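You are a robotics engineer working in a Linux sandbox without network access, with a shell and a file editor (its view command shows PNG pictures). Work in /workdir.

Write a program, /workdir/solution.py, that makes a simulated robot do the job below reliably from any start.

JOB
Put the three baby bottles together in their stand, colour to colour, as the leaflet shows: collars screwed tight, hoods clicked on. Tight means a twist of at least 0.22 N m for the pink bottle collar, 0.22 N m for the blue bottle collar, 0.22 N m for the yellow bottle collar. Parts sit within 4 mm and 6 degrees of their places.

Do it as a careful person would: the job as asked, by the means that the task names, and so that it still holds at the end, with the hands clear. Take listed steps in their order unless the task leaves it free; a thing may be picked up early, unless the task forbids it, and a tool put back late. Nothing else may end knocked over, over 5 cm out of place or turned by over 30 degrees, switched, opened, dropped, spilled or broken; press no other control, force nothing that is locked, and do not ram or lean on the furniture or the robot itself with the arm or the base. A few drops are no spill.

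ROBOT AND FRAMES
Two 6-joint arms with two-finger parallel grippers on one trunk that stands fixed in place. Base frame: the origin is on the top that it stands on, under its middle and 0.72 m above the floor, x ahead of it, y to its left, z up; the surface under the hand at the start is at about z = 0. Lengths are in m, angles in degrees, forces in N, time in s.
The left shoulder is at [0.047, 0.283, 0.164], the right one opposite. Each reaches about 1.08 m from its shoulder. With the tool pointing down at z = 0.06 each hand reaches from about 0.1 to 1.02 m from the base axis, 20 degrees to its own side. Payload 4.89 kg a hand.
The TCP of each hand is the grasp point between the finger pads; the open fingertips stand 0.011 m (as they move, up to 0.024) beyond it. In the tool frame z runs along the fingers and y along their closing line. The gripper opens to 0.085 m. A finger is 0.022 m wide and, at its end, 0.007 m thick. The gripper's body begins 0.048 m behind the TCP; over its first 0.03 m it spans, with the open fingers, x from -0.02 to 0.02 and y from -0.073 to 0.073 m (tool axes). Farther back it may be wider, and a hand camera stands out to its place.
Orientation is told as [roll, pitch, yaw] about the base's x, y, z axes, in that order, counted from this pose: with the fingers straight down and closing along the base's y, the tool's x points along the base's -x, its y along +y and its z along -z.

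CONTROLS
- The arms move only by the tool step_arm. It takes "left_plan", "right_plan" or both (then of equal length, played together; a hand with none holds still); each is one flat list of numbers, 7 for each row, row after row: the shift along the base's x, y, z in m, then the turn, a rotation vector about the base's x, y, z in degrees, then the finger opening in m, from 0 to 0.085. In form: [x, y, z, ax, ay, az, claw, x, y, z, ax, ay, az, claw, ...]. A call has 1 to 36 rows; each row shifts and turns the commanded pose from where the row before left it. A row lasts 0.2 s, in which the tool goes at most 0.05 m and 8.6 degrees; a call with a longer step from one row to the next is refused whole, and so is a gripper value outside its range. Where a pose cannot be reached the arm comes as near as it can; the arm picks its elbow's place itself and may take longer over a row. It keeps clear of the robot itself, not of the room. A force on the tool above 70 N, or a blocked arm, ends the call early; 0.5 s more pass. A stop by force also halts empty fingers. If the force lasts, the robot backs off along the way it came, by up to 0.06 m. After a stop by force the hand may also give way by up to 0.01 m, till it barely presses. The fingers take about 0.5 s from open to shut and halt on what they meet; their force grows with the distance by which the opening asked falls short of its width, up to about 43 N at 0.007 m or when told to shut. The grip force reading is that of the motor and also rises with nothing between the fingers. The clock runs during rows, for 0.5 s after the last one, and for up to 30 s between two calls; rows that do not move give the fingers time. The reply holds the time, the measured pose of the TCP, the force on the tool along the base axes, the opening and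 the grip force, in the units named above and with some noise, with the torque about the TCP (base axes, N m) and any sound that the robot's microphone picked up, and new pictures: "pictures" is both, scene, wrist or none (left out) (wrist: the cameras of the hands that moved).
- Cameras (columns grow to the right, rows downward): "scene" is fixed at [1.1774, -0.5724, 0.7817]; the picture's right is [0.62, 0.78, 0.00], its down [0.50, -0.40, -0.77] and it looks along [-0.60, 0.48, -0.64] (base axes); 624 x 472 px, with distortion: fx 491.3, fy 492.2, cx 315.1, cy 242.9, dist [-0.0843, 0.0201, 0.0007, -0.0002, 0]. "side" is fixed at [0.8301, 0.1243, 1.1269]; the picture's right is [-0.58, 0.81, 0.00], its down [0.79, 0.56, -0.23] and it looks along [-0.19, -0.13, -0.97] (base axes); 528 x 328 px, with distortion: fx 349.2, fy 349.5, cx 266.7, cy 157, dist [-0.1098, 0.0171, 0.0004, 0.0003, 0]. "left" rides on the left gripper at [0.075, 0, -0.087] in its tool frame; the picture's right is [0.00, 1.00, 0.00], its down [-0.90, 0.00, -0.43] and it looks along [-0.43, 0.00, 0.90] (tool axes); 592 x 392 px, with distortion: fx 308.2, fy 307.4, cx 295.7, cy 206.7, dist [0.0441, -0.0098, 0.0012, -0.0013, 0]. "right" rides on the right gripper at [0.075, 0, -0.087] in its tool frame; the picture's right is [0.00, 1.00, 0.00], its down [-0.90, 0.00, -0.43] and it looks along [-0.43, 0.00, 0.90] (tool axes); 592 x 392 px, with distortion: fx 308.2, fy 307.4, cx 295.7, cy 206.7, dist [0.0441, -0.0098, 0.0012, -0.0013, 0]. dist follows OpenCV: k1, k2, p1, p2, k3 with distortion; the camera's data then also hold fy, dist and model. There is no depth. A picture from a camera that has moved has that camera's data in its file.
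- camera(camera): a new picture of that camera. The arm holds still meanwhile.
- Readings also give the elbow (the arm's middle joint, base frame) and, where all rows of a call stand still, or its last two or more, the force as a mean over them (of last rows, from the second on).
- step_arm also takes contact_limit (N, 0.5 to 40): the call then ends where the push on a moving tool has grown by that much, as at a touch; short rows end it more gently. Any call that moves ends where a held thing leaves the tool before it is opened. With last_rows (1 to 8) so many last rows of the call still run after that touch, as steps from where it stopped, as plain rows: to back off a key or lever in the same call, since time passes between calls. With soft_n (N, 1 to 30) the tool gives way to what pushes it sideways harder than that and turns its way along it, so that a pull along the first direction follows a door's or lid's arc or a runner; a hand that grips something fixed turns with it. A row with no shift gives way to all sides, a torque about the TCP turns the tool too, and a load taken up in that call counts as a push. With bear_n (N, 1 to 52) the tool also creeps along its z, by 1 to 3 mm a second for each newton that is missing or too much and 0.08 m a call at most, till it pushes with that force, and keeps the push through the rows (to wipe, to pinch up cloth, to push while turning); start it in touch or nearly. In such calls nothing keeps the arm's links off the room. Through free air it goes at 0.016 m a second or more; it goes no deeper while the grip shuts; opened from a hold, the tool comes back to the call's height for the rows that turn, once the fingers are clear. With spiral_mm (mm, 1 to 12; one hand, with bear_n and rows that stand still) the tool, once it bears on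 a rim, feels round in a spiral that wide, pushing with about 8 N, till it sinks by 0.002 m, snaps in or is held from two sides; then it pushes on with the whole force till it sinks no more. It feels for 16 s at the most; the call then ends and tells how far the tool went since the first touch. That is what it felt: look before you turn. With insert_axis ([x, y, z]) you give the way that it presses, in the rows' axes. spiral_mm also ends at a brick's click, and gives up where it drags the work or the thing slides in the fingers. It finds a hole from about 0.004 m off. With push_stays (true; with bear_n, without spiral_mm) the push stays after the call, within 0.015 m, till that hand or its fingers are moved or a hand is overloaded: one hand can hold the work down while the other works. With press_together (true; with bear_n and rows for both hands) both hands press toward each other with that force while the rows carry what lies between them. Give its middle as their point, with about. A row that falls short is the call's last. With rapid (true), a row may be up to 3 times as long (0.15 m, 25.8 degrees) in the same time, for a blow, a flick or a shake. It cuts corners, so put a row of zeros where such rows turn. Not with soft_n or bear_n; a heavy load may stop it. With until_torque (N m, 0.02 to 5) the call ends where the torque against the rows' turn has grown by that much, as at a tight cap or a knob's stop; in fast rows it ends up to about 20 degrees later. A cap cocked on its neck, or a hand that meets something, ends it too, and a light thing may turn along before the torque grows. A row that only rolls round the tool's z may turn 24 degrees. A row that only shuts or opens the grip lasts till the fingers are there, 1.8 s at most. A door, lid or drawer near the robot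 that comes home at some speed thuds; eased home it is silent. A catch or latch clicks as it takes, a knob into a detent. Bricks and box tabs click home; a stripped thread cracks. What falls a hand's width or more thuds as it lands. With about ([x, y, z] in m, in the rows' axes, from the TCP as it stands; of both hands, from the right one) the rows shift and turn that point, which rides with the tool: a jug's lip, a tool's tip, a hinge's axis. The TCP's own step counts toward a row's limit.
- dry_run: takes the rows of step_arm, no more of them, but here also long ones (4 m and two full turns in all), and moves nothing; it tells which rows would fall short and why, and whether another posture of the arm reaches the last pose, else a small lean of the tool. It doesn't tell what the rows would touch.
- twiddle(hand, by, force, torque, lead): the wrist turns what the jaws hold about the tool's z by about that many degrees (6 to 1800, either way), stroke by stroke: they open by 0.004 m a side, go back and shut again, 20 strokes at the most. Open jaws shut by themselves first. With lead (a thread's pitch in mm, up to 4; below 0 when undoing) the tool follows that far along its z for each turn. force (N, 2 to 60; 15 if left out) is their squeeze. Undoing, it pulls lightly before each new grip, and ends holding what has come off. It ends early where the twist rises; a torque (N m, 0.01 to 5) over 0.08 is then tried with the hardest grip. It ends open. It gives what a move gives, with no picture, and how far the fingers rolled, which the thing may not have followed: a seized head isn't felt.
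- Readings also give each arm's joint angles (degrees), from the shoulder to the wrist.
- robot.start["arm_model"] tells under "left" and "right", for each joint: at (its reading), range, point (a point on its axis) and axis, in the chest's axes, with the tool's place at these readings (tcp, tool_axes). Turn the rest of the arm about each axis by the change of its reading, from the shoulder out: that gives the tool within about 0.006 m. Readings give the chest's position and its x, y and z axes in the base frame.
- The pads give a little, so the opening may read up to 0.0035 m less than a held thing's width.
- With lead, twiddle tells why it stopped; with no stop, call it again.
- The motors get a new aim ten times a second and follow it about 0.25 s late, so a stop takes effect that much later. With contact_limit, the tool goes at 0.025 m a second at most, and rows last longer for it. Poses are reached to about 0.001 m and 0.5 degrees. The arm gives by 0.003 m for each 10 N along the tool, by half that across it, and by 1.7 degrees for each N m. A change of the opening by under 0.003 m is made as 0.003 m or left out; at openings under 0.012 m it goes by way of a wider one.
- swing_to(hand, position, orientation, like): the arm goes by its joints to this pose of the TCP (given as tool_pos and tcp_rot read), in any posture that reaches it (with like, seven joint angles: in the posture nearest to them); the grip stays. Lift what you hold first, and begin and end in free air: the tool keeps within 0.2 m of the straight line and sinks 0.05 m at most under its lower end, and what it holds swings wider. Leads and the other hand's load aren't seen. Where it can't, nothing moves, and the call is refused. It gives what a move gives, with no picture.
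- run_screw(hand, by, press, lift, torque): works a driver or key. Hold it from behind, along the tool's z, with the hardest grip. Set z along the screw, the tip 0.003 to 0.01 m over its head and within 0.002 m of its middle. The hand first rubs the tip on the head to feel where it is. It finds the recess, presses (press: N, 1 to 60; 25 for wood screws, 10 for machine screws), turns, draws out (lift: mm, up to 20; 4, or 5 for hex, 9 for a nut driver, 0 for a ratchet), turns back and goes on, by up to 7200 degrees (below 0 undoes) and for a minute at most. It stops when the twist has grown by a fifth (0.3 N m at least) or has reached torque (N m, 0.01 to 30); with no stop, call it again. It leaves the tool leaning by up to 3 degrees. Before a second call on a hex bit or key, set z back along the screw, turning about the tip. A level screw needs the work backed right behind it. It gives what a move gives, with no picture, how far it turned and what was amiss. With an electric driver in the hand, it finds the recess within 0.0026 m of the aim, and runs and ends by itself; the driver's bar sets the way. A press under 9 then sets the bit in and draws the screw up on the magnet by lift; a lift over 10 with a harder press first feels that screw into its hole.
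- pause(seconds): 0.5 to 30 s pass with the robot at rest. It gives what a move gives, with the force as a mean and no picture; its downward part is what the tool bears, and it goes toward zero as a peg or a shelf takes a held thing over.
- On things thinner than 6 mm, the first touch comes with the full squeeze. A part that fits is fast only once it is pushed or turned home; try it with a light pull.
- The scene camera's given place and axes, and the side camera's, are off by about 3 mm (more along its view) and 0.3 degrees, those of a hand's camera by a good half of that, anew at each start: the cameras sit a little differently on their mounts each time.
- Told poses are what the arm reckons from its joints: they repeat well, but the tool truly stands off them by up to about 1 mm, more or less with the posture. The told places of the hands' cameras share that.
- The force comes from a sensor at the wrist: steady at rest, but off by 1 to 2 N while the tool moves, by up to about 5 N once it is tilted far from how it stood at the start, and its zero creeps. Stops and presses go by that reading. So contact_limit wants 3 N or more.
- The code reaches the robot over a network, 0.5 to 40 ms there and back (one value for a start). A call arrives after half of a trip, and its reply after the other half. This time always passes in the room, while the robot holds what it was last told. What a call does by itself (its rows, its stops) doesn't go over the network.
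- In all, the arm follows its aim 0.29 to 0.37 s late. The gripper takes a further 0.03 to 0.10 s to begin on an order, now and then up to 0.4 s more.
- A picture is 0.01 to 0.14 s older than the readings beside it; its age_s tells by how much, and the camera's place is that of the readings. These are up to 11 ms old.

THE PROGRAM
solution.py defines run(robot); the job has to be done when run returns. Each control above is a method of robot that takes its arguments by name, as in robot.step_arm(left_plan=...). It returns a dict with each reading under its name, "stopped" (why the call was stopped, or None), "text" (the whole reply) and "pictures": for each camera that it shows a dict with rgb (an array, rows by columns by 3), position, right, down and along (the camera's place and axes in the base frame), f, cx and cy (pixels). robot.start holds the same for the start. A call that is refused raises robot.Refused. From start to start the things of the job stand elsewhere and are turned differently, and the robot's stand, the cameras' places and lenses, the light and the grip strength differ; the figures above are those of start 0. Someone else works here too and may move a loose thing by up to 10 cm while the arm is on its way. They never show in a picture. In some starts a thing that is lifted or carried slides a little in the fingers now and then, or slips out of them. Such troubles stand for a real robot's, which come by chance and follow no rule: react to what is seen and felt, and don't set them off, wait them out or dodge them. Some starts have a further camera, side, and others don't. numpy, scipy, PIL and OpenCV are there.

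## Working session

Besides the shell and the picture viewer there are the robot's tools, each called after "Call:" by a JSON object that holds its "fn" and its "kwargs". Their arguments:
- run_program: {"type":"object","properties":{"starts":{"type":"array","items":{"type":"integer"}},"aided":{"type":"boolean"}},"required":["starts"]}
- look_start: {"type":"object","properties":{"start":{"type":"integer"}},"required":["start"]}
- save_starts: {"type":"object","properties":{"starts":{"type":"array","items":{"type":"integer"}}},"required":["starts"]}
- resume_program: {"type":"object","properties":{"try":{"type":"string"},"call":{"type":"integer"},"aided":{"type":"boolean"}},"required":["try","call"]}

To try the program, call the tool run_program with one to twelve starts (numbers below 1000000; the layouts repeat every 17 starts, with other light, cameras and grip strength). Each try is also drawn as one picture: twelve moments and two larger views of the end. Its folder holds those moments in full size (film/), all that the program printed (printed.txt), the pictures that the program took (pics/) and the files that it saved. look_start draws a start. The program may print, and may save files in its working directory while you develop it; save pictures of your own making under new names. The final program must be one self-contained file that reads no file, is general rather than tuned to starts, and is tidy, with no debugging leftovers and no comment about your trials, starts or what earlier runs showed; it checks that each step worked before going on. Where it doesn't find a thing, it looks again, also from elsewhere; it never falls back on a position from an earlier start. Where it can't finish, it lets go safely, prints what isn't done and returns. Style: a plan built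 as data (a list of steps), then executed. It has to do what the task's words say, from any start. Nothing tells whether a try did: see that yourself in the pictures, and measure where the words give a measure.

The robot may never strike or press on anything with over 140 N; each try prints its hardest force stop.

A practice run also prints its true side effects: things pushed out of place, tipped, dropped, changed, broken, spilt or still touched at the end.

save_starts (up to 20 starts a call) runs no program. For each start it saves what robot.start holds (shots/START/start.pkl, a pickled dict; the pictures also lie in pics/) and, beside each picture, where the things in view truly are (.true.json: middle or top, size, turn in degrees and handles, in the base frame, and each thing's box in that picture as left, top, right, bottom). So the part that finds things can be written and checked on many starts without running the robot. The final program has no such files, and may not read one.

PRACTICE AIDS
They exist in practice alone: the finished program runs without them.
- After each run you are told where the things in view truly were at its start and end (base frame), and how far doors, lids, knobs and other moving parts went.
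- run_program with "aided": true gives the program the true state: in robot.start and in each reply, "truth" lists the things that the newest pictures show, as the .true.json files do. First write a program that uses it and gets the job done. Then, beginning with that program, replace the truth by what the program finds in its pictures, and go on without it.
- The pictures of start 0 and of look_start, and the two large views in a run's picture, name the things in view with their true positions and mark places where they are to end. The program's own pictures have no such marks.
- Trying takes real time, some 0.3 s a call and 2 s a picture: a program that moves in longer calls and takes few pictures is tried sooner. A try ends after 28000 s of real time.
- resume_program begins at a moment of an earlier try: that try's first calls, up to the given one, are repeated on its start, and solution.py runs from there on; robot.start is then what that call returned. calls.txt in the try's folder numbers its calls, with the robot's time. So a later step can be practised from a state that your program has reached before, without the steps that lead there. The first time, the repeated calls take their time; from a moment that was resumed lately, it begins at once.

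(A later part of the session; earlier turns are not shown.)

```bash
cd /workdir && cat src/h_table.py src/g_grasp.py
```

```text
# ---------------------------------------------------------------------------- knowing the table

SURVEY_SPOTS = [(0.62, 0.15), (0.62, 0.42), (0.4, 0.48), (0.38, 0.2), (0.16, 0.15)]
LEAFLET_PLACES = (0.0, 0.02, -0.02, 0.035, -0.035)      # how far aside it may be slid


def kind(shape, colour):
    """Vents and teats suit any bottle."""
    return shape, "" if shape in (VENT, TEAT) else colour


class Table:
    """The two arms, and all that is known of the things on the table."""

    def __init__(self, robot):
        self.robot, self.things = robot, []
        self.arms = Arm(robot, "left", self.things), Arm(robot, "right", self.things)
        self.arms[0].other, self.arms[1].other = self.arms[::-1]
        self.stand = self.leaflet = self.leaflet_was = None
        self.stacks = {colour: [] for colour in COLOURS}    # the parts in place, bottom first
        self.spare = [kind(shape, colour) for shape in (BOTTLE, VENT, TEAT, COLLAR, HOOD)
                      for colour in COLOURS]                # those that are not
        self.askew = {}                                     # those that lie on top of a stack
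        self.earlier_views = {}
        self.taken = None                                   # the last part picked up, as it lay

    def stacked(self):
        return sum(self.stacks.values(), list(self.askew.values()))

    def loose(self):
        return [thing for thing in self.things if thing.shape.grips and thing not in self.stacked()]

    def missing(self):
        """Whether a part is neither in place nor known to lie somewhere."""
        return len(self.loose()) + len(self.askew) < len(self.spare)

    def around(self, place, without=(), within=0.14):
        """The things that may hide something at this place."""
        return [thing for thing in self.things if thing not in without and thing.shape is not BOARD
                and norm((thing.centre - place)[:2]) < within + 0.1 * (thing.shape is STAND)]

    def seat(self, shape, colour):
        """A part as it should stand on the stack of this colour."""
        stack = self.stacks[colour]
        place = (stack[-1].position if stack and stack[0].shape is not shape
                 else self.stand.place(MM * np.array([*SOCKETS[colour], 0])))
        return Thing(*kind(shape, colour), np.append(place[:2], shape.seat), np.eye(3))

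    def has(self, shape, colour):
        return any(part.shape is shape for part in self.stacks[colour])

    def add_to_stack(self, part, colour):
        """Note a part that was seen on top of this stack, in its place or askew."""
        same = [other for other in self.loose()
                if other.shape is part.shape and norm(other.centre - part.centre) < 0.03]
        self.things[:] = [thing for thing in self.things if thing not in same] + [part]
        if self.is_seated(part, colour):
            part.axes, part.position = np.eye(3), np.append(part.centre[:2], part.shape.seat)
            self.spare.remove((part.shape, part.colour))
            self.stacks[colour].append(part)
        else:
            self.askew[colour] = part

    def take_off_stack(self, colour):
        part = self.stacks[colour].pop()
        self.spare.append((part.shape, part.colour))
        self.things.remove(part)
        return part

    def clear_way(self, arm):
        """Get the other arm out of this one's way."""
        try:
            arm.other.park()
        except Trouble:
            arm.park()
            arm.other.park()

    def looks(self, place, distance, tilts, arm=None, without=(), unlike=()):
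        """Views of a place from different sides, by this arm or else the one that sees it best."""
        def ease(arm):
            costs = arm.lookouts(place, distance, tilts[0], without=without)[1]
            return np.mean(costs[:20]) if len(costs) else np.inf

        arm, views = arm if arm and np.isfinite(ease(arm)) else min(self.arms, key=ease), []
        self.clear_way(arm)
        arm.opening = FULL_OPEN
        for tilt in tilts:
            views.append(arm.look(place, distance, tilt, unlike=[*unlike, *views], without=without))
        return views

    # ---- the first look round

    def get_bearings(self):
        """Find the leaflet and the stand from high up, then calibrate the cameras on the stand."""
        first, mounts = self.arms[0], {arm.side: arm.mount for arm in self.arms}
        views = [first.view(picture, mounts.get(name, np.zeros(6)))
                 for name, picture in self.robot.start["pictures"].items()]
        for dip, spin in ((25, 0), (0, 90), (0, -90), (10, 160)):
            for arm in self.arms:
                head, lean = arm.posture[0], min(arm.posture[1], 0)
                arm.follow([arm.posture, np.array([head, lean, 65 - lean, dip, 90, spin])])
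            views += [arm.picture() for arm in self.arms]
            views.append(first.view(self.robot.camera(camera="scene")["pictures"]["scene"],
                                    np.zeros(6)))
            self.leaflet, self.stand = find_leaflet(views), find_stand(views)
            if all(thing and thing.support > BELIEVABLE for thing in (self.leaflet, self.stand)):
                break
        else:
            raise Trouble("the stand or the leaflet is nowhere to be seen")
        self.stand.position[2] = 0.0
        self.things += [self.leaflet, self.stand]
        for arm in self.arms:
            arm.settle_in()
        views = [view for view in views if any(view.mount is arm.mount for arm in self.arms)]
        for arm in self.arms:
            own = self.looks(self.stand.centre, 0.28, (35, 10, 45, 25), arm, [self.stand])
            self.stand.become(refit(self.stand, own, LEVEL, reaches=WIDE, calibrate=True))
            views += own
        self.survey(views)
        self.leaflet_was = replace(self.leaflet)

    def survey(self, views=()):
        """Look over the whole table, each time from other sides than before."""
        views = list(views)
        for arm in self.arms[::-1]:
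            for x, y in SURVEY_SPOTS:
                spot = (x, y * np.sign(arm.chain.base[1]), 0.02)
                if self.leaflet.obstacles()[0].distance(np.array(spot)) > 0.09:
                    before = self.earlier_views.setdefault(spot, [])
                    with suppress(Trouble):
                        before += self.looks(np.array(spot), 0.36, (25 if before else 10,), arm,
                                             self.loose(), before[-2:])
                        views.append(before[-1])
        for view in views:
            view.follow_mount()
            view.screens = []
        self.leaflet.become(refit(self.leaflet, views, LEANING, reaches=WIDE))
        for view in views:
            view.screens = self.leaflet.obstacles()[:1]
        volume = Volume(views, 0.004, PART_LEVELS)
        if not any(thing.shape is BOARD for thing in self.things):
            self.things += find_boards(volume, views)
        self.review(volume, views, self.loose())
        for arm in self.arms:
            arm.settle_in()

    def review(self, volume, views, parts):
        """Bring the loose parts up to date. Those given should show in the views; if one does
        not, it stays as a faint obstacle till it turns up elsewhere."""
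        loose = self.loose()
        earlier = [part for part in loose if part not in parts]
        for part in parts:
            earlier += [refit(part, nearest_views(part, views), reaches=WIDE,
                              among=self.around(part.centre, [part])),
                        replace(part, support=BELIEVABLE + 0.03)]
        fixed = [thing for thing in self.things if thing not in loose]
        found = find_parts(volume, views, self.spare, fixed, earlier)
        boards = [thing for thing in fixed if thing.shape is BOARD]
        for post in find_posts(volume, found, boards):
            posts = [thing.position for thing in fixed if thing.shape is POST]
            if len(posts) < len(COLOURS) and all(norm(post.position - p) > 0.03 for p in posts):
                fixed.append(post)
        self.things[:] = fixed + found

    # ---- closer looks

    def inspect(self, part, arm):
        """Look at a loose part closely, following it if it has moved; returns it and the views."""
        for _ in range(3):
            spot = part.centre
            views = self.looks(spot, 0.24, (28, 28), arm, [part])
            self.review(Volume(views, 0.004, PART_LEVELS, spot[:2] - 0.17, spot[:2] + 0.17), views,
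                        [other for other in self.loose() if norm(other.centre - spot) < 0.13])
            alike = [other for other in self.loose() if norm(other.centre - spot) < 0.17
                     and (other.shape, other.colour) == (part.shape, part.colour)]
            part = min(alike, key=lambda other: norm(other.centre - spot), default=None)
            if part is None:
                break
            if part.support <= BELIEVABLE + 0.04:
                self.things.remove(part)
                break
            if norm(part.centre - spot) < 0.03:
                return part, views
        raise Trouble("the part is not where it was")

    def is_seated(self, part, colour):
        """A collar may lie cocked on top of its thread; screwing takes it down."""
        off = part.position - self.seat(part.shape, colour).position
        tilt, aside, above = (10, 0.0045, 0.006) if part.shape is COLLAR else (5.5, 0.0035, 0.003)
        return part.tilt < tilt and norm(off[:2]) < aside and -THREAD - 0.002 < off[2] < above

    def move_stand(self, fitted):
        fitted = fitted.moved(-fitted.position[2] * UP)
        for part in self.stacked():
            part.become(part.seen_from(self.stand.position, self.stand.axes)
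                        .carried(fitted.position, fitted.axes))
        self.stand.become(fitted)

    def follow_stand(self, views, among=()):
        """The stand slides easily: refit it, with all that is in it. Tells whether it shows."""
        stand = refit(self.stand, views, LEVEL, reaches=WIDE,
                      among=[*among, *self.around(self.stand.centre, [self.stand], 0.2)])
        if stand.support > BELIEVABLE:
            self.move_stand(stand)
        return stand.support > BELIEVABLE

    def refit_stacked(self, part, views, among=()):
        seen = refit(part, views, STACKED, among=[*among, *self.around(part.centre, [part])])
        if seen.support < BELIEVABLE:
            raise Trouble(f"the {part} is not in its place")
        part.position = np.append(seen.position[:2], part.position[2])

    def check_stack(self, colour, coming):
        """After a mishap: find the stand again, and see which parts are in place on it. The part
        that was coming may have fallen into place as well, or lie askew on top."""
        stack = self.stacks[colour]
        spot = self.seat(coming, colour).centre
        views = self.looks(spot, 0.28, (25, 55, 55), without=self.stacked() + [self.stand])
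        if not self.follow_stand(views):
            stand = find_stand(views)
            if stand is None or stand.support < BELIEVABLE:
                raise Trouble("the stand is not where it was")
            self.move_stand(stand)
        top = self.askew.pop(colour, None)
        if top is None and kind(coming, colour) in self.spare and not self.has(coming, colour):
            top = self.seat(coming, colour)
        self.things[:] = [thing for thing in self.things if thing is not top]
        if top:
            seen = settle(top, views, reaches=WIDE, among=self.around(spot))
            if seen.support > BELIEVABLE + 0.1 and seen.position[2] > top.shape.seat - 0.007:
                return self.add_to_stack(seen, colour)
        while stack:
            top = self.take_off_stack(colour)
            seen = settle(top, views, reaches=WIDE, among=self.around(spot))
            if seen.support > BELIEVABLE / 2:
                return self.add_to_stack(seen if seen.support > BELIEVABLE else top, colour)

    # ---- making room

    def with_room(self, plan):
        """What the plan gives; if it gives nothing, after the leaflet has been slid aside."""
        if found := plan():
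            return found
        now, along = replace(self.leaflet), self.leaflet_was.axes[:, 0]
        aside = (now.centre - self.leaflet_was.centre) @ along
        for arm in self.arms:
            self.clear_way(arm)
        for place in sorted(LEAFLET_PLACES, key=lambda place: abs(place - aside))[1:]:
            shift = (place - aside) * along
            self.put_leaflet(now.moved(shift))
            helps = plan()
            self.put_leaflet(now)
            if helps and (push := pushing(self.arms, self.leaflet, shift)):
                self.slide_leaflet(*push, shift)
                if found := plan():
                    return found
                break
        raise Trouble("there is no room for the hands")

    def put_leaflet(self, pose):
        self.leaflet.become(pose)
        for arm in self.arms:
            arm.settle_in()

    def slide_leaflet(self, arm, postures, shift):
        arm.set_opening(0.0)
        arm.travel(*postures)
        hand = arm.body()[-1]
        gap = clearance(hand.centres, hand.radii, self.leaflet.obstacles()[:1], floor=-1.0)
        arm.shift(shift + (gap + 0.002) * unit(shift), pace=0.004, contact_limit=15)
        arm.shift(-0.02 * unit(shift), pace=0.01)
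        self.put_leaflet(self.leaflet.moved(shift))
        arm.park()
        views = self.looks(self.leaflet.centre, 0.42, (35, 35), without=[self.leaflet])
        for view in views:
            view.screens = []
        self.put_leaflet(refit(self.leaflet, views, LEANING, reaches=(0.025, 0.02, *WIDE[:5])))

# ---------------------------------------------------------------------------- choosing grasps

LIFT = 0.06
SWEEP = 36.0            # of a stroke of the wrist while the other hand holds the bottle
ROLLS = np.arange(0, 360, 10.0)
SLANTS = (0, 15, 30, 45, 60, 70, 78, 84, 90)
SPARE_SLANTS = (*SLANTS, 105, 120, 135, 150, 165, 180)
Grasp = namedtuple("Grasp", "cost arm grip held posture")
Meeting = namedtuple("Meeting", "posture grasps")   # the first hand's posture, the second's grasps


def in_hand(part, grip, slant):
    """The part in the tool's frame, with its axis at this angle to the fingers."""
    sine, cosine = np.sin(np.radians(slant)), np.cos(np.radians(slant))
    axis, tip = np.array([sine, 0, -cosine]), fingertip(grip.width)
    if grip in part.shape.grips:
        anchor = np.array([-0.005 * sine, 0, tip - grip.depth])
        height = grip.height + (anchor - [-0.011 * np.sign(sine), 0, tip]) @ axis
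    else:
        anchor, height = np.array([0, 0, tip - grip.depth]), grip.height
    return replace(part, position=anchor - height * axis, axes=frame_around(axis))


def holds(part, grips, slants):
    """Each way to hold a part so that only the pads touch it, with its penalty; best first."""
    signed = sorted({sign * slant for slant in slants for sign in (1, -1)} - {-180})
    options = [(grip.penalty + abs(slant - slants[0]) / 45, grip, slant)
               for grip in grips for slant in signed]
    for penalty, grip, slant in sorted(options):
        held = in_hand(part, grip, slant)
        hand = np.vstack([hand_spheres(grip.width), hand_spheres(grip.opening)])
        hand = hand[hand[:, 3] > 0]
        if clearance(hand[:, :3], hand[:, 3], held.obstacles(), floor=-1.0) > 0.001:
            yield penalty, grip, held


def tool_poses(held, part):
    """The poses of the tool, all round the part's axis, in which it has the part like this."""
    axes = frame_around(part.axis) @ turn(ROLLS[:, None] * UP) @ frame_around(held.axis).T
    return part.position - axes @ held.position, axes


def pose_costs(arm, positions, axes, stations, obstacles):
    """How tight it is for the arm at each pose of the tool, taken over all stations: spheres
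    on the tool, and a shift from that pose."""
    gaps, slack = np.full(len(axes), np.inf), np.full(len(axes), np.inf)
    for spheres, shift in stations:
        alive = gaps > 0.0015
        if alive.any():
            postures = arm.chain.solve(positions + shift, axes)[alive]
            gaps[alive] = np.minimum(gaps[alive], arm.gaps(postures, spheres, obstacles, -0.012))
            slack[alive] = np.minimum(slack[alive], arm.chain.slack(postures))
    costs = 4 * np.clip(1 - gaps / 0.014, 0, 1) ** 2 + np.clip(1 - slack / 12, 0, 1)
    return np.where(gaps > 0.0015, costs, np.inf)


def hold_costs(arm, held, grip, part, rise, obstacles):
    """For each of the tool's poses round the part: the posture, and how awkward it is to come
    along the fingers, shut them and rise by this much."""
    positions, axes = tool_poses(held, part)
    shut, wide = hand_spheres(grip.width), hand_spheres(grip.opening)
    boards = [thing.obstacles()[0] for thing in arm.things if thing.shape is BOARD]
    hands = positions[:, None] + shut[:, :3] @ np.swapaxes(axes, 1, 2)
    above = clearance(hands, shut[:, 3], boards) > 0.0012
    stations = [(np.vstack([shut, wide]), 0),
                *((wide, -share * APPROACH * axes[above, :, 2]) for share in (1, 0.5, 0.25)),
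                *((shut, share * rise * UP) for share in (1, 0.5, 0.25) if rise)]
    costs = np.full(len(axes), np.inf)
    costs[above] = pose_costs(arm, positions[above], axes[above], stations, obstacles)
    postures = arm.chain.solve(positions, axes)
    return postures, costs + 2 * arm.wariness(postures)


def beside(arm, *without):
    """What a hand has to keep clear of when it works down on the table or a board."""
    return arm.fixtures([*without, *(thing for thing in arm.things if thing.shape is BOARD)])


def placing_costs(arm, held, grip, goal, without=()):
    obstacles = beside(arm, *without) + arm.other.body(arm.other.home)
    return hold_costs(arm, held, grip, goal, goal.shape.hover - goal.shape.seat, obstacles)


def best_grasps(arms, part, options, others=None, goal=None, without=()):
    """Grasps of a part, best first; with a goal, those that can also put it there. Others are
    the solids of a hand that has the part; without them the other arm is taken to be at rest."""
    grasps = []
    for penalty, grip, held in options:
        if grasps and penalty > grasps[0].cost:
            break
        for arm in arms:
            obstacles = beside(arm, part, *without) + (others or arm.other.body(arm.other.home))
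            postures, costs = hold_costs(arm, held, grip, part, 0 if others else LIFT, obstacles)
            if goal and np.isfinite(costs).any():
                costs += placing_costs(arm, held, grip, goal, [part, *without])[1].min()
            costs += (penalty + angle_between(tool_poses(held, part)[1][..., 2], -UP) / 60
                      + np.nan_to_num(norm((postures - arm.posture) * JOINT_COST)) / 300)
            grasps += [Grasp(costs[k], arm, grip, held, postures[k]) for k in np.argsort(costs)[:3]
                       if np.isfinite(costs[k])]
        grasps.sort(key=lambda grasp: grasp.cost)
    return grasps


def free_air(arm, held, above):
    """Postures in which the arm has a part well up in the air, not far from a place."""
    count = 400
    places = above * [1, 1, 0] + arm.random.uniform([-0.05, -0.15, 0.2], [0.15, 0.15, 0.38],
                                                    (count, 3))
    leans = heading(arm.random.uniform(0, 360, count)) * arm.random.uniform(0, 80, (count, 1))
    axes = turn(leans) @ turn(arm.random.uniform(0, 360, (count, 1)) * UP) @ TOOL_DOWN
    postures = arm.chain.solve(places, axes)
    spheres = np.vstack([hand_spheres(FULL_OPEN), held.spheres()])
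    return postures[(arm.gaps(postures, spheres, arm.fixtures(), CRUISE) > 0.025)
                    & (arm.chain.slack(postures) > 15)][:40]


def best_meeting(grasp, postures, options, sweep=0.0, **terms):
    """Where the hand with this grasp best offers its part to the other hand, or None. It is
    left room to open, and to turn by the sweep or else to draw back."""
    arm, options, meetings = grasp.arm, list(options), []
    wide = np.vstack([hand_spheres(grasp.grip.width), hand_spheres(grasp.grip.opening)])
    for posture in postures:
        position, axes, _ = arm.chain.frames(posture)
        then = (posture + [0, 0, 0, 0, 0, sweep] if sweep
                else arm.chain.solve(position - APPROACH * axes[:, 2], axes))
        if arm.gaps(then[None], wide, arm.fixtures(terms["without"]))[0] > 0.003:
            others = [solid for step in np.linspace(posture, then, 3) for solid in arm.body(step, wide)]
            grasps = best_grasps([arm.other], grasp.held.carried(position, axes), options, others,
                                 **terms)
            meetings += [Meeting(posture, grasps)] if grasps else []
            if len(meetings) == 3:
                break
    return min(meetings, key=lambda meeting: meeting.grasps[0].cost, default=None)


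def fetching(arms, part, goal):
    """Grasps of a part, and the meeting at which it has to change hands, if any."""
    shape = part.shape
    grasps = best_grasps(arms, part, holds(part, shape.grips, SLANTS), goal=goal)
    if grasps:
        return grasps, None
    slants = sorted(SPARE_SLANTS, key=lambda slant: abs(slant - part.tilt))
    grasps = best_grasps(arms, part, holds(part, shape.spare_grips, slants))
    grasps += best_grasps(arms, part, holds(part, shape.grips, SLANTS))
    for grasp in list({id(grasp.held): grasp for grasp in grasps[::-1]}.values())[::-1][:4]:
        meeting = best_meeting(grasp, free_air(grasp.arm, grasp.held, goal.position),
                               holds(part, shape.grips[::2], SLANTS[::2]), goal=goal, without=[part])
        if meeting:
            return [grasp], meeting
    return None


def tightening(arms, bottle):
    """A grasp of a closed bottle's collar, the meeting at which the other hand holds the bottle,
    and whether it has to be lifted out of the stand for that."""
    grip = CLOSED.grips[0]
    held = in_hand(bottle, grip, 0)
    side_holds = list(holds(bottle, CLOSED.spare_grips[:2], (70, 80, 60, 90)))
    ways = []
    for arm in arms:
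        postures, costs = placing_costs(arm, held, grip, bottle, [bottle])
        good = np.flatnonzero(costs < min(costs.min(), 4) + 1.2)
        ways += [(Grasp(costs[good[0]], arm, grip, held, postures[good[0]]),
                  postures[good][np.argsort(np.abs(postures[good, 5]))])] if len(good) else []
    for lifted, (grasp, postures) in itertools.product((False, True), ways):
        places = free_air(grasp.arm, held, bottle.position) if lifted else postures[::2]
        meeting = best_meeting(grasp, places, side_holds, SWEEP, without=[bottle])
        if meeting and (lifted or meeting.grasps[0].cost < 4):
            return grasp._replace(posture=postures[0]), meeting, lifted
    return None


def pushing(arms, leaflet, shift):
    """An arm, and postures from which its shut fingers can push the leaflet's edge along."""
    way, shut = unit(shift), hand_spheres(0.0)
    side = -np.sign(way @ leaflet.axes[:, 0])
    edge = leaflet.place(np.array([[side * 0.21, up, 0] for up in (0.05, 0.08, 0.11, 0.14)]))
    frames = np.array([turn(lean * heading(towards)) @ tool_axes(yaw) for yaw in range(0, 360, 15)
                       for lean, towards in [(0, 0), *((20, a) for a in range(0, 360, 90))]])
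    axes = np.tile(frames, (len(edge), 1, 1))
    starts = np.repeat(edge, len(frames), axis=0) - 0.012 * axes[..., 2] - 0.036 * way
    for arm in sorted(arms, key=lambda arm: norm(arm.chain.base - edge[0])):
        others = arm.fixtures([leaflet]) + arm.other.body(arm.other.home)
        costs = (pose_costs(arm, starts, axes, [(shut, 0), (shut, 0.05 * UP)],
                            others + leaflet.obstacles())
                 + pose_costs(arm, starts, axes, [(shut, shift), (shut, shift + 0.05 * UP)],
                              others + leaflet.moved(shift).obstacles())
                 + pose_costs(arm, starts, axes, [(shut, shift + 0.024 * way)], others))
        best = [k for k in np.argsort(costs + starts[:, 2])[:4] if costs[k] < 2.5]
        if best:
            return arm, arm.chain.solve(starts[best], axes[best])
    return None
```

```bash
cd /workdir && cat src/c_shapes.py src/e_arm.py
```

```text
# ---------------------------------------------------------------------------- the things

# Convex pieces that show one tint together; or the two rims of a band, of which the near side shows.
Outline = namedtuple("Outline", "tint pieces band", defaults=[False])
Grip = namedtuple("Grip", "height depth width opening squeeze penalty")


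def round_piece(*profile, centre=(0, 0), step=10.0):
    """Points of a convex solid of revolution, from heights and radii in mm."""
    ring = heading(np.arange(0, 360, step))
    return MM * np.vstack([radius * ring + [*centre, height] for height, radius in profile])


def block_piece(xs, ys, zs):
    return MM * np.array(list(itertools.product(xs, ys, zs)), float)


@dataclass(eq=False)
class Shape:
    """What is known of one kind of thing. Its origin is the middle of its foot."""
    name: str
    outlines: list              # the tint "own" stands for the thing's colour
    solids: list                # cylinders (from, to, radius) or blocks (ranges), in mm
    grips: tuple = ()           # with which it can be put in place
    spare_grips: tuple = ()     # with which it can only be fetched or held
    lies_at: float = 90.0       # tilt of a part that lies on its side
    seat: float = 0.0           # height of the foot when assembled
    hover: float = 0.0          # height of the foot from which it is lowered

    @property
    def height(self):
        return MM * max(solid[1] for solid in self.solids)

    @cached_property
    def points(self):
        return np.vstack([piece for outline in self.outlines for piece in outline.pieces])

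    @cached_property
    def middle(self):
        return (self.points.min(axis=0) + self.points.max(axis=0)) / 2


def grips(heights, depth, width, squeeze=0, penalty=0.0):
    """In mm: heights on the part (of the pads' lowest point; for spare grips, of their middle),
    how deep it lies between the pads, its width there, and the opening asked for to hold it.
    Each grip comes with a wide opening, and with a narrow one for tight places."""
    return tuple(Grip(*(MM * np.array([height, depth, width, width + play, squeeze])),
                      penalty + extra + 0.3 * rank)
                 for rank, height in enumerate(heights) for play, extra in ((18, 0), (8, 1.5)))


BOTTLE = Shape("bottle",
               [Outline("pale", [round_piece((0, 21), (4, 24.5), (70, 24.7), (83, 16.5)),
                                 round_piece((82, 16.5), (98, 16.5))]),
                Outline("own", [round_piece((rim, 25.3), step=5) for rim in (57.5, 69)], True)],
               [(0, 76, 25), (76, 98, 17)],
               grips((46, 28), 10, 50) + grips((85,), 6, 33, penalty=1.0), grips((38, 20), 10, 50),
               seat=0.005, hover=0.037)
VENT = Shape("vent",
             [Outline("teal", [round_piece((0, 3.5), (55, 3.5)),
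                               round_piece((55, 10), (57, 11.8), (63, 12.3)),
                               round_piece((63, 16.5), (66, 16.5)),
                               round_piece((66, 5.3), (78, 5.3), (79, 4.3))])],
             [(0, 54, 4), (54, 63, 12.5), (63, 66, 16.5), (66, 79, 5.5)],
             grips((67.2,), 6, 11), grips((40, 28, 16), 3, 7), lies_at=79, seat=0.039, hover=0.115)
TEAT = Shape("teat",
             [Outline("amber", [round_piece((0, 16.5), (3, 16.5)),
                                round_piece((3, 12.7), (12, 12.7), (22, 5)),
                                round_piece((20, 5), (30, 5.3), (33, 3))])],
             [(0, 3, 16.5), (3, 17, 12.7), (17, 33, 5.3)],
             grips((5,), 6, 25, squeeze=18), grips((1.5,), 5, 33, squeeze=26),
             lies_at=112, seat=0.106, hover=0.132)
COLLAR = Shape("collar",
               [Outline("own", [round_piece((0, 23.5), (1, 24.3), (11, 24.3)),
                                round_piece((11, 21.5), (17, 21.5), (19, 20))]),
                Outline("dark", [round_piece((18.5, 13.3))])],
               [(0, 11, 24.5), (11, 19, 21.5)],
               grips((2.5,), 6, 48.5) + grips((12,), 5, 43, penalty=2.0), grips((6,), 6, 48.5),
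               seat=0.0975, hover=0.148)
HOOD = Shape("hood",
             [Outline("own", [round_piece((0, 24.8), (6.5, 24.8), (39, 23.2), (42, 21))]),
              Outline("own", [round_piece((rim, 24.8), step=5) for rim in (0, 6.5)], True)],
             [(0, 42, 25)],
             grips((12,), 8, 48, squeeze=43), grips((16,), 8, 48, squeeze=43),
             seat=0.105, hover=0.148)
ON_HOOD = Grip(HOOD.height, 0.0, 0.02, 0.02, 0.02, 0.0)     # the fingertips on top of a hood
THREAD = 0.005          # how far a collar sinks as it is screwed on


def raised(shape, tint):
    """The first outline and the solids of a part, as they lie on an assembled bottle."""
    rise = shape.seat - BOTTLE.seat - THREAD * (shape is COLLAR)
    return (Outline(tint, [piece + rise * UP for piece in shape.outlines[0].pieces]),
            [(low + rise / MM, high + rise / MM, radius) for low, high, radius in shape.solids])


CLOSED = Shape("closed bottle",
               [Outline("pale", BOTTLE.outlines[0].pieces[:1]), BOTTLE.outlines[1],
                raised(COLLAR, "own")[0], Outline("amber", raised(TEAT, "")[0].pieces[1:])],
               BOTTLE.solids + raised(COLLAR, "")[1] + raised(TEAT, "")[1][1:],
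               grips((90,), 6, 48.5) + grips((46,), 10, 50, penalty=0.5), BOTTLE.spare_grips,
               seat=BOTTLE.seat, hover=BOTTLE.hover)

SOCKETS = {"pink": (-85, 6), "blue": (0, 6), "yellow": (85, 6)}
STAND = Shape("stand",
              [Outline("pale", [block_piece((-127.5, 127.5), (-42.5, 42.5), (0, 22))]),
               Outline("dark", [round_piece((22, 26.3), centre=c) for c in SOCKETS.values()]),
               *(Outline(colour, [block_piece((x - 18, x + 18), (-38, -26), (22,))])
                 for colour, (x, _) in SOCKETS.items())],
              [((-127.5, 127.5), (-42.5, 42.5), (0, 22))])
LEAFLET_LEAN = 58.0
LEAFLET = Shape("leaflet", [Outline("pale", [block_piece((-210, 210), (0, 297), (0,))])],
                [((-212, 212), (0, 299), (-6, 1)), ((-200, 200), (0, 120), (-110, 0))])
BOARD = Shape("board", [Outline("light", [block_piece((-139, 139), (-121, 121), (10,))])],
              [((-141, 141), (-123, 123), (-10, 10))])
POST = Shape("post", [Outline("dark", [round_piece((34, 4.5))])], [(0, 34, 11.5)])


@dataclass(eq=False)
class Thing:
    shape: Shape
    colour: str
    position: np.ndarray
    axes: np.ndarray
    support: float = 0.0        # how much of its outline the last pictures showed

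    def __str__(self):
        return f"{self.colour or ''} {self.shape.name}".strip()

    @property
    def axis(self):
        return self.axes[:, 2]

    @property
    def centre(self):
        return self.place(self.shape.middle)

    @property
    def lowest(self):
        return self.place(self.shape.points)[:, 2].min()

    @property
    def tilt(self):
        return angle_between(self.axis, UP)

    def place(self, points):
        return self.position + points @ self.axes.T

    def outlines(self):
        """In the base frame. A hole looks dark only close over the table."""
        return [Outline(self.colour if tint == "own" else tint, [*map(self.place, pieces)], band)
                for tint, pieces, band in self.shape.outlines
                if tint != "dark" or self.position[2] < 0.05]

    def carried(self, position, axes):
        """A copy of a thing that is given in a frame with this pose."""
        return replace(self, position=position + axes @ self.position, axes=axes @ self.axes)

    def seen_from(self, position, axes):
        """A copy that is given in a frame with this pose."""
        return self.carried(-position @ axes, axes.T)

    def become(self, fitted):
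        self.position, self.axes, self.support = fitted.position, fitted.axes, fitted.support

    def moved(self, shift, rotation=np.eye(3)):
        """A copy, turned about its centre and shifted."""
        centre = self.centre
        return replace(self, position=centre + shift + rotation @ (self.position - centre),
                       axes=rotation @ self.axes)

    def obstacles(self):
        solids = [MM * np.array(solid) for solid in self.shape.solids]
        return [Box(self.place(s.mean(axis=1)), self.axes, np.ptp(s, axis=1) / 2) if s.ndim == 2
                else Cylinder(self.position + s[0] * self.axis, self.axis, s[2], s[1] - s[0])
                for s in solids]

    def spheres(self):
        """A round part as rows of x, y, z, radius."""
        rows = []
        for low, high, radius in MM * np.array(self.shape.solids):
            size = min(radius, max((high - low) / 2, 0.003))
            ring = (radius - size) * heading(np.arange(0, 360, 30.0 if radius > size else 360))
            for height in np.linspace(low + size, high - size, int((high - low) / size)):
                rows += [(*point, 1.05 * size) for point in self.place(ring + height * UP)]
        return np.array(rows)

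# ---------------------------------------------------------------------------- moving an arm

CRUISE = 0.115          # away from its ends a way keeps above all that can stand on the table
MARGIN = 0.015          # least gap to obstacles on the way
BERTH = 0.03            # the robot keeps this far from its other upper arm by itself
APPROACH = 0.06         # the hand comes and goes this far along its fingers
JOINT_COST = np.array([1.0, 1.0, 0.7, 0.5, 0.5, 0.35])
JOINT_REACH = np.radians([0.9, 0.8, 0.6, 0.35, 0.3, 0.12])
AIM = np.array([-0.24, 0.0, 0.97])     # a line of sight that passes well clear of the fingers


class Arm:
    """One arm: its last readings, what it holds, and its moves."""

    def __init__(self, robot, side, things):
        self.robot, self.side, self.things = robot, side, things
        self.chain = Chain(robot.start["arm_model"][side], np.array(robot.start["chest position"]))
        self.other = None
        self.home = self.open_ground = None
        self.mount = np.zeros(6)
        self.opening = FULL_OPEN
        self.held = self.grip = None        # the part, in the tool's frame, and the grip on it
        self.claims = []        # postures that it is about to take
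        self.mishaps = []       # postures in which something has gone wrong
        self.random = np.random.default_rng(0)
        self.read(robot.start)

    def read(self, reply):
        def reading(name):
            return np.array(reply[f"{self.side}_{name}"])

        self.position = reading("tool_pos")
        self.axes = (Rotation.from_euler("xyz", reading("tcp_rot"), degrees=True).as_matrix()
                     @ TOOL_DOWN)
        self.force, self.torque = reading("ft_force"), reading("wrist_torque")
        self.width = float(np.clip(reading("gripper_width"), 0, FULL_OPEN))
        self.pinches = reading("gripper_force") > 1.0 and self.width > 0.002
        self.posture = self.chain.solve(self.position, self.axes)

    def load(self):
        """What it holds, in the base frame."""
        return self.held.carried(self.position, self.axes)

    def spheres(self):
        hand = hand_spheres(self.width)
        return hand if self.held is None else np.vstack([hand, self.held.spheres()])

    def body(self, posture=None, spheres=None):
        """This arm as obstacles for the other one."""
        position, axes, links = self.chain.frames(self.posture if posture is None else posture)
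        spheres = self.spheres() if spheres is None else spheres
        return [*(replace(link, radius=link.radius + BERTH) for link in links[:3]), *links[3:],
                self.chain.pedestal(), Spheres(position + spheres[:, :3] @ axes.T, spheres[:, 3])]

    def fixtures(self, without=()):
        """All that stands still; the room beyond the work is unknown, and is fenced off."""
        places = np.reshape([thing.centre[:2] for thing in self.things], (-1, 2))
        fence = Fence(np.vstack([places - 0.14, [-0.26, -0.64]]).min(axis=0),
                      np.vstack([places + 0.14, [0.98, 0.64]]).max(axis=0))
        return [fence, *MAST, *(solid for thing in self.things if thing not in without
                                for solid in thing.obstacles())]

    def obstacles(self, without=()):
        return self.fixtures(without) + [solid for posture in (None, *self.other.claims)
                                         for solid in self.other.body(posture)]

    def gaps(self, postures, spheres, obstacles, floor=0.0):
        """Clearance of each posture; -1 where it is out of reach."""
        gaps = np.full(postures.shape[:-1], -1.0)
        valid = self.chain.slack(postures) > 0
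        valid[valid] = self.open_ground[self.ground_cells(postures[valid])]
        if valid.any():
            gaps[valid] = self.chain.clearance(postures[valid], spheres, obstacles, floor)
        return gaps

    def wariness(self, postures):
        """From 0 up: how near postures are to those of earlier mishaps."""
        return sum(np.nan_to_num(np.exp(-(norm((postures - mishap) * JOINT_COST) / 10) ** 2))
                   for mishap in self.mishaps)

    def ground_cells(self, postures):
        return tuple(np.round((postures[..., :2] - Chain.LOW[:2]) / 2).astype(int).T)

    def settle_in(self):
        """Work out which headings and leans the upper arm can get to, and a place to rest."""
        grid = np.stack(np.meshgrid(*map(np.arange, Chain.LOW[:2], Chain.HIGH[:2] + 2, (2, 2)),
                                    90, 0, 90, 0, indexing="ij"), axis=-1)[:, :, 0, 0, 0, 0]
        gaps = self.chain.upper_clearance(self.chain.frames(grid)[2], self.fixtures())
        here = self.ground_cells(self.posture)
        regions, _ = ndimage.label(gaps > min(MARGIN, gaps[here] - 0.001))
        self.open_ground = regions == regions[here]
        outward = np.sign(self.chain.base[1])
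        homes = np.array([[outward * head, lean, 65 - lean, 0, 90, 0]
                          for head in (40, 25, 10, -5, -20) for lean in (-30, -15, -45, 0)])
        aside = [solid for thing in self.things if thing.shape is LEAFLET for way in (-1, 1)
                 for solid in thing.moved(way * 0.04 * thing.axes[:, 0]).obstacles()]
        gaps = self.gaps(homes, self.spheres(), self.fixtures() + aside)
        self.home = homes[np.argmax(np.minimum(gaps, MARGIN + 0.005))]

    # ---- rows

    def run(self, steps, still=0, **options):
        """Play steps of shift and turn; returns the last reply."""
        steps = np.vstack([np.reshape(steps, (-1, 6)), np.zeros((still, 6))])
        rows = np.column_stack([steps, np.full(len(steps), self.opening)])
        for first in range(0, len(rows), 36):
            reply = self.robot.step_arm(
                **{f"{self.side}_plan": rows[first:first + 36].ravel().tolist()}, **options)
            self.read(reply)
            self.other.read(reply)
            if reply["stopped"]:
                break
        return reply

    def shift(self, shift=(0, 0, 0), spin=(0, 0, 0), pace=0.03, spin_pace=7.0, **options):
        """Move by this much, in a straight line and in rows of at most the pace."""
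        count = int(max(norm(np.array(shift)) / pace, norm(np.array(spin)) / spin_pace)) + 1
        return self.run(np.tile(np.append(shift, spin) / count, (count, 1)), **options)

    def move(self, position, axes, **options):
        spin = Rotation.from_matrix(axes @ self.axes.T).as_rotvec(degrees=True)
        return self.shift(position - self.position, spin, **options)

    def go(self, position, axes, **options):
        """A move that nothing should stop."""
        if stopped := self.move(position, axes, **options)["stopped"]:
            raise Trouble(f"the {self.side} hand was stopped: {stopped}")

    def back_off(self):
        self.shift(-APPROACH * self.axes[:, 2], pace=0.015)

    def set_opening(self, opening):
        self.opening = opening
        return self.run([], still=2)

    def pose_for(self, held, part):
        """The tool's pose, nearest to the present one, in which it has the part like this."""
        axes = shortest_turn(self.axes @ held.axis, part.axis) @ self.axes
        return part.position - axes @ held.position, axes

    # ---- ways through the room

    def waypoints(self, ends):
        """Postures to try between two ends: first above them, then near them and anywhere."""
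        places, frames, _ = self.chain.frames(ends)
        above = [self.chain.solve(place + lift * UP - back * frame[:, 2]
                                  - inward * unit(place - self.chain.base), frame)
                 for back, inward in ((0, 0), (0.08, 0), (0, 0.1)) for lift in (0.16, 0.08, 0.26)
                 for place, frame in zip(places, frames)]
        spots = self.random.uniform([0.1, -0.55, 0.28], [0.7, 0.55, 0.6], (100, 3))
        wrists = self.random.uniform([-180, -35], [180, 35], (100, 2))
        anywhere = self.chain.solve(spots, np.array([tool_axes(*wrist) for wrist in wrists]))
        mixed = np.where(self.random.random((100, 6)) < 0.6, np.tile(ends, (50, 1)), anywhere)
        near = np.tile(ends, (50, 1)) + self.random.normal(0, 12 / JOINT_COST, (100, 6))
        postures = np.vstack([above, self.random.permutation(np.vstack([anywhere, mixed, near]))])
        return postures[self.chain.slack(postures) > 0]

    def route(self, goal):
        """Postures to pass on a free way to the goal, or None."""
        spheres, obstacles = self.spheres(), self.obstacles()
        ends = np.array([self.posture, goal])
        places, end_gaps = self.chain.frames(ends)[0], self.chain.clearance(ends, spheres, obstacles)

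        def reach(a, b):
            """The last free posture on the way from a to b."""
            postures = np.linspace(a, b, int(np.abs(a - b) @ JOINT_REACH / 0.02) + 2)
            away = norm(self.chain.frames(postures)[0][:, None, :2] - places[:, :2]).min(axis=1)
            floor = np.clip(1.5 * (away[:, None] - 0.04), 0, CRUISE)
            gone = np.abs(postures[:, None] - ends) @ JOINT_REACH
            needed = np.minimum(MARGIN, (end_gaps - 0.002 + 0.02 * gone).min(axis=1))
            free = self.chain.clearance(postures, spheres, obstacles, floor) >= needed
            return b if free.all() else postures[max(free.argmin() - 2, 0)]

        def shortened(way):
            stops, way = [way[0]], [stop for a, b in zip(way, way[1:])
                                    for stop in np.linspace(a, b, 4)[1:]]
            while way:
                last = next((k for k in range(len(way) - 1, 0, -1)
                             if (reach(stops[-1], way[k]) == way[k]).all()), 0)
                stops, way = stops + [way[last]], way[last + 1:]
            return stops

        if (reach(*ends) == goal).all():
            return ends
        trees = [[[end]] for end in ends]       # free ways from either end, grown till they meet
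        for count, target in enumerate(self.waypoints(ends).repeat(2, axis=0)):
            for tree in trees[::(-1) ** count]:
                branch = min(tree, key=lambda way: norm((way[-1] - target) * JOINT_COST))
                wanted, target = target, reach(branch[-1], target)
                tree.append([*branch, target])
            if (target == wanted).all():
                return shortened(shortened(trees[1][-1] + trees[0][-1][-2::-1])[::-1])
        return None

    def follow(self, way):
        steps = []
        for a, b in zip(way, way[1:]):
            for count in itertools.count(2):
                places, frames, _ = self.chain.frames(np.linspace(a, b, count))
                shifts = np.diff(places, axis=0)
                spins = Rotation.from_matrix(frames[1:] @ np.swapaxes(frames[:-1], 1, 2)) \
                    .as_rotvec(degrees=True)
                if norm(shifts).max() < 0.045 and norm(spins).max() < 8.3:
                    break
            steps.append(np.hstack([shifts, spins]))
        reply = self.run(np.vstack(steps), still=1)
        if reply["stopped"] or norm(self.position - places[-1]) > 0.006:
            raise Trouble(f"the {self.side} arm did not arrive: {reply['stopped']}")

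    def travel(self, *goals):
        """Go to the first of these postures to which there is a way."""
        for goal in goals:
            way = self.route(goal)
            if way is not None:
                return self.follow(way)
        raise Trouble(f"the {self.side} arm finds no free way")

    def park(self):
        if np.abs(self.posture - self.home).max() > 2:
            self.travel(self.home)

    # ---- looking

    def view(self, picture, mount):
        view = View(picture, mount)
        view.screens = [thing.obstacles()[0] for thing in self.things if thing.shape is LEAFLET]
        for arm in (self, self.other):
            links, pedestal = arm.chain.frames(arm.posture)[2], arm.chain.pedestal()
            for link in links[:-1 if mount is arm.mount else None]:
                view.hide(np.linspace(link.start, link.end, 8), link.radius)
            view.hide(np.linspace(pedestal.foot, pedestal.foot + 0.15 * UP, 3), pedestal.radius)
            shapes = [shape for side in (-1, 1) for shape in finger_shapes(arm.width, side)]
            bulk = hand_spheres(arm.width)[sum(map(len, shapes)):]
            for shape in shapes + ([] if mount is arm.mount else [bulk[:-4], *bulk[-4:, None]]):
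                view.hide(arm.position + shape[:, :3] @ arm.axes.T, shape[:, 3])
        return view

    def picture(self):
        return self.view(self.robot.camera(camera=self.side)["pictures"][self.side], self.mount)

    def lookouts(self, target, distance, tilt, unlike=(), without=()):
        """Postures, best first, from which the camera sees the target from about this distance
        and tilt from the vertical, and from other sides than the given views."""
        frames = np.array([tool_axes(yaw, pitch) for yaw in range(0, 360, 15)
                           for pitch in (-50, -35, -20, -5, 14, 30, 45, 60, 75)] * 3)
        distances = distance * np.repeat([1, 1.2, 1.45], len(frames) // 3)
        sights = frames @ unit(AIM)
        eyes = target - distances[:, None] * sights
        postures = self.chain.solve(eyes - frames @ CAMERA_AT, frames)
        costs = (norm((postures - self.posture) * JOINT_COST) + 400 * (distances / distance - 1)
                 + 4 * np.abs(angle_between(sights, -UP) - tilt) + 100 * self.wariness(postures))
        if self.other.held:     # its fingers would hide the part
            costs += 60 * (np.abs(sights @ self.other.axes[:, 1]) > 0.76)
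        for view in unlike:
            apart = angle_between(sights, unit(target - view.position))
            costs += 6 * np.maximum(min(1.5 * tilt, 60) - apart, 0)
        lines = np.linspace(eyes, target - 0.04 * sights, 12, axis=1)
        screens = self.fixtures(without) + self.other.body(spheres=hand_spheres(self.other.width))
        good = ((self.gaps(postures, self.spheres(), self.obstacles(), CRUISE - MARGIN)
                 > MARGIN + 0.005) & (clearance(lines, 0.0, screens) > 0.015))
        return postures[good][np.argsort(costs[good])], np.sort(costs[good])

    def look(self, *where, **how):
        self.travel(*self.lookouts(*where, **how)[0][:4])
        return self.picture()
```

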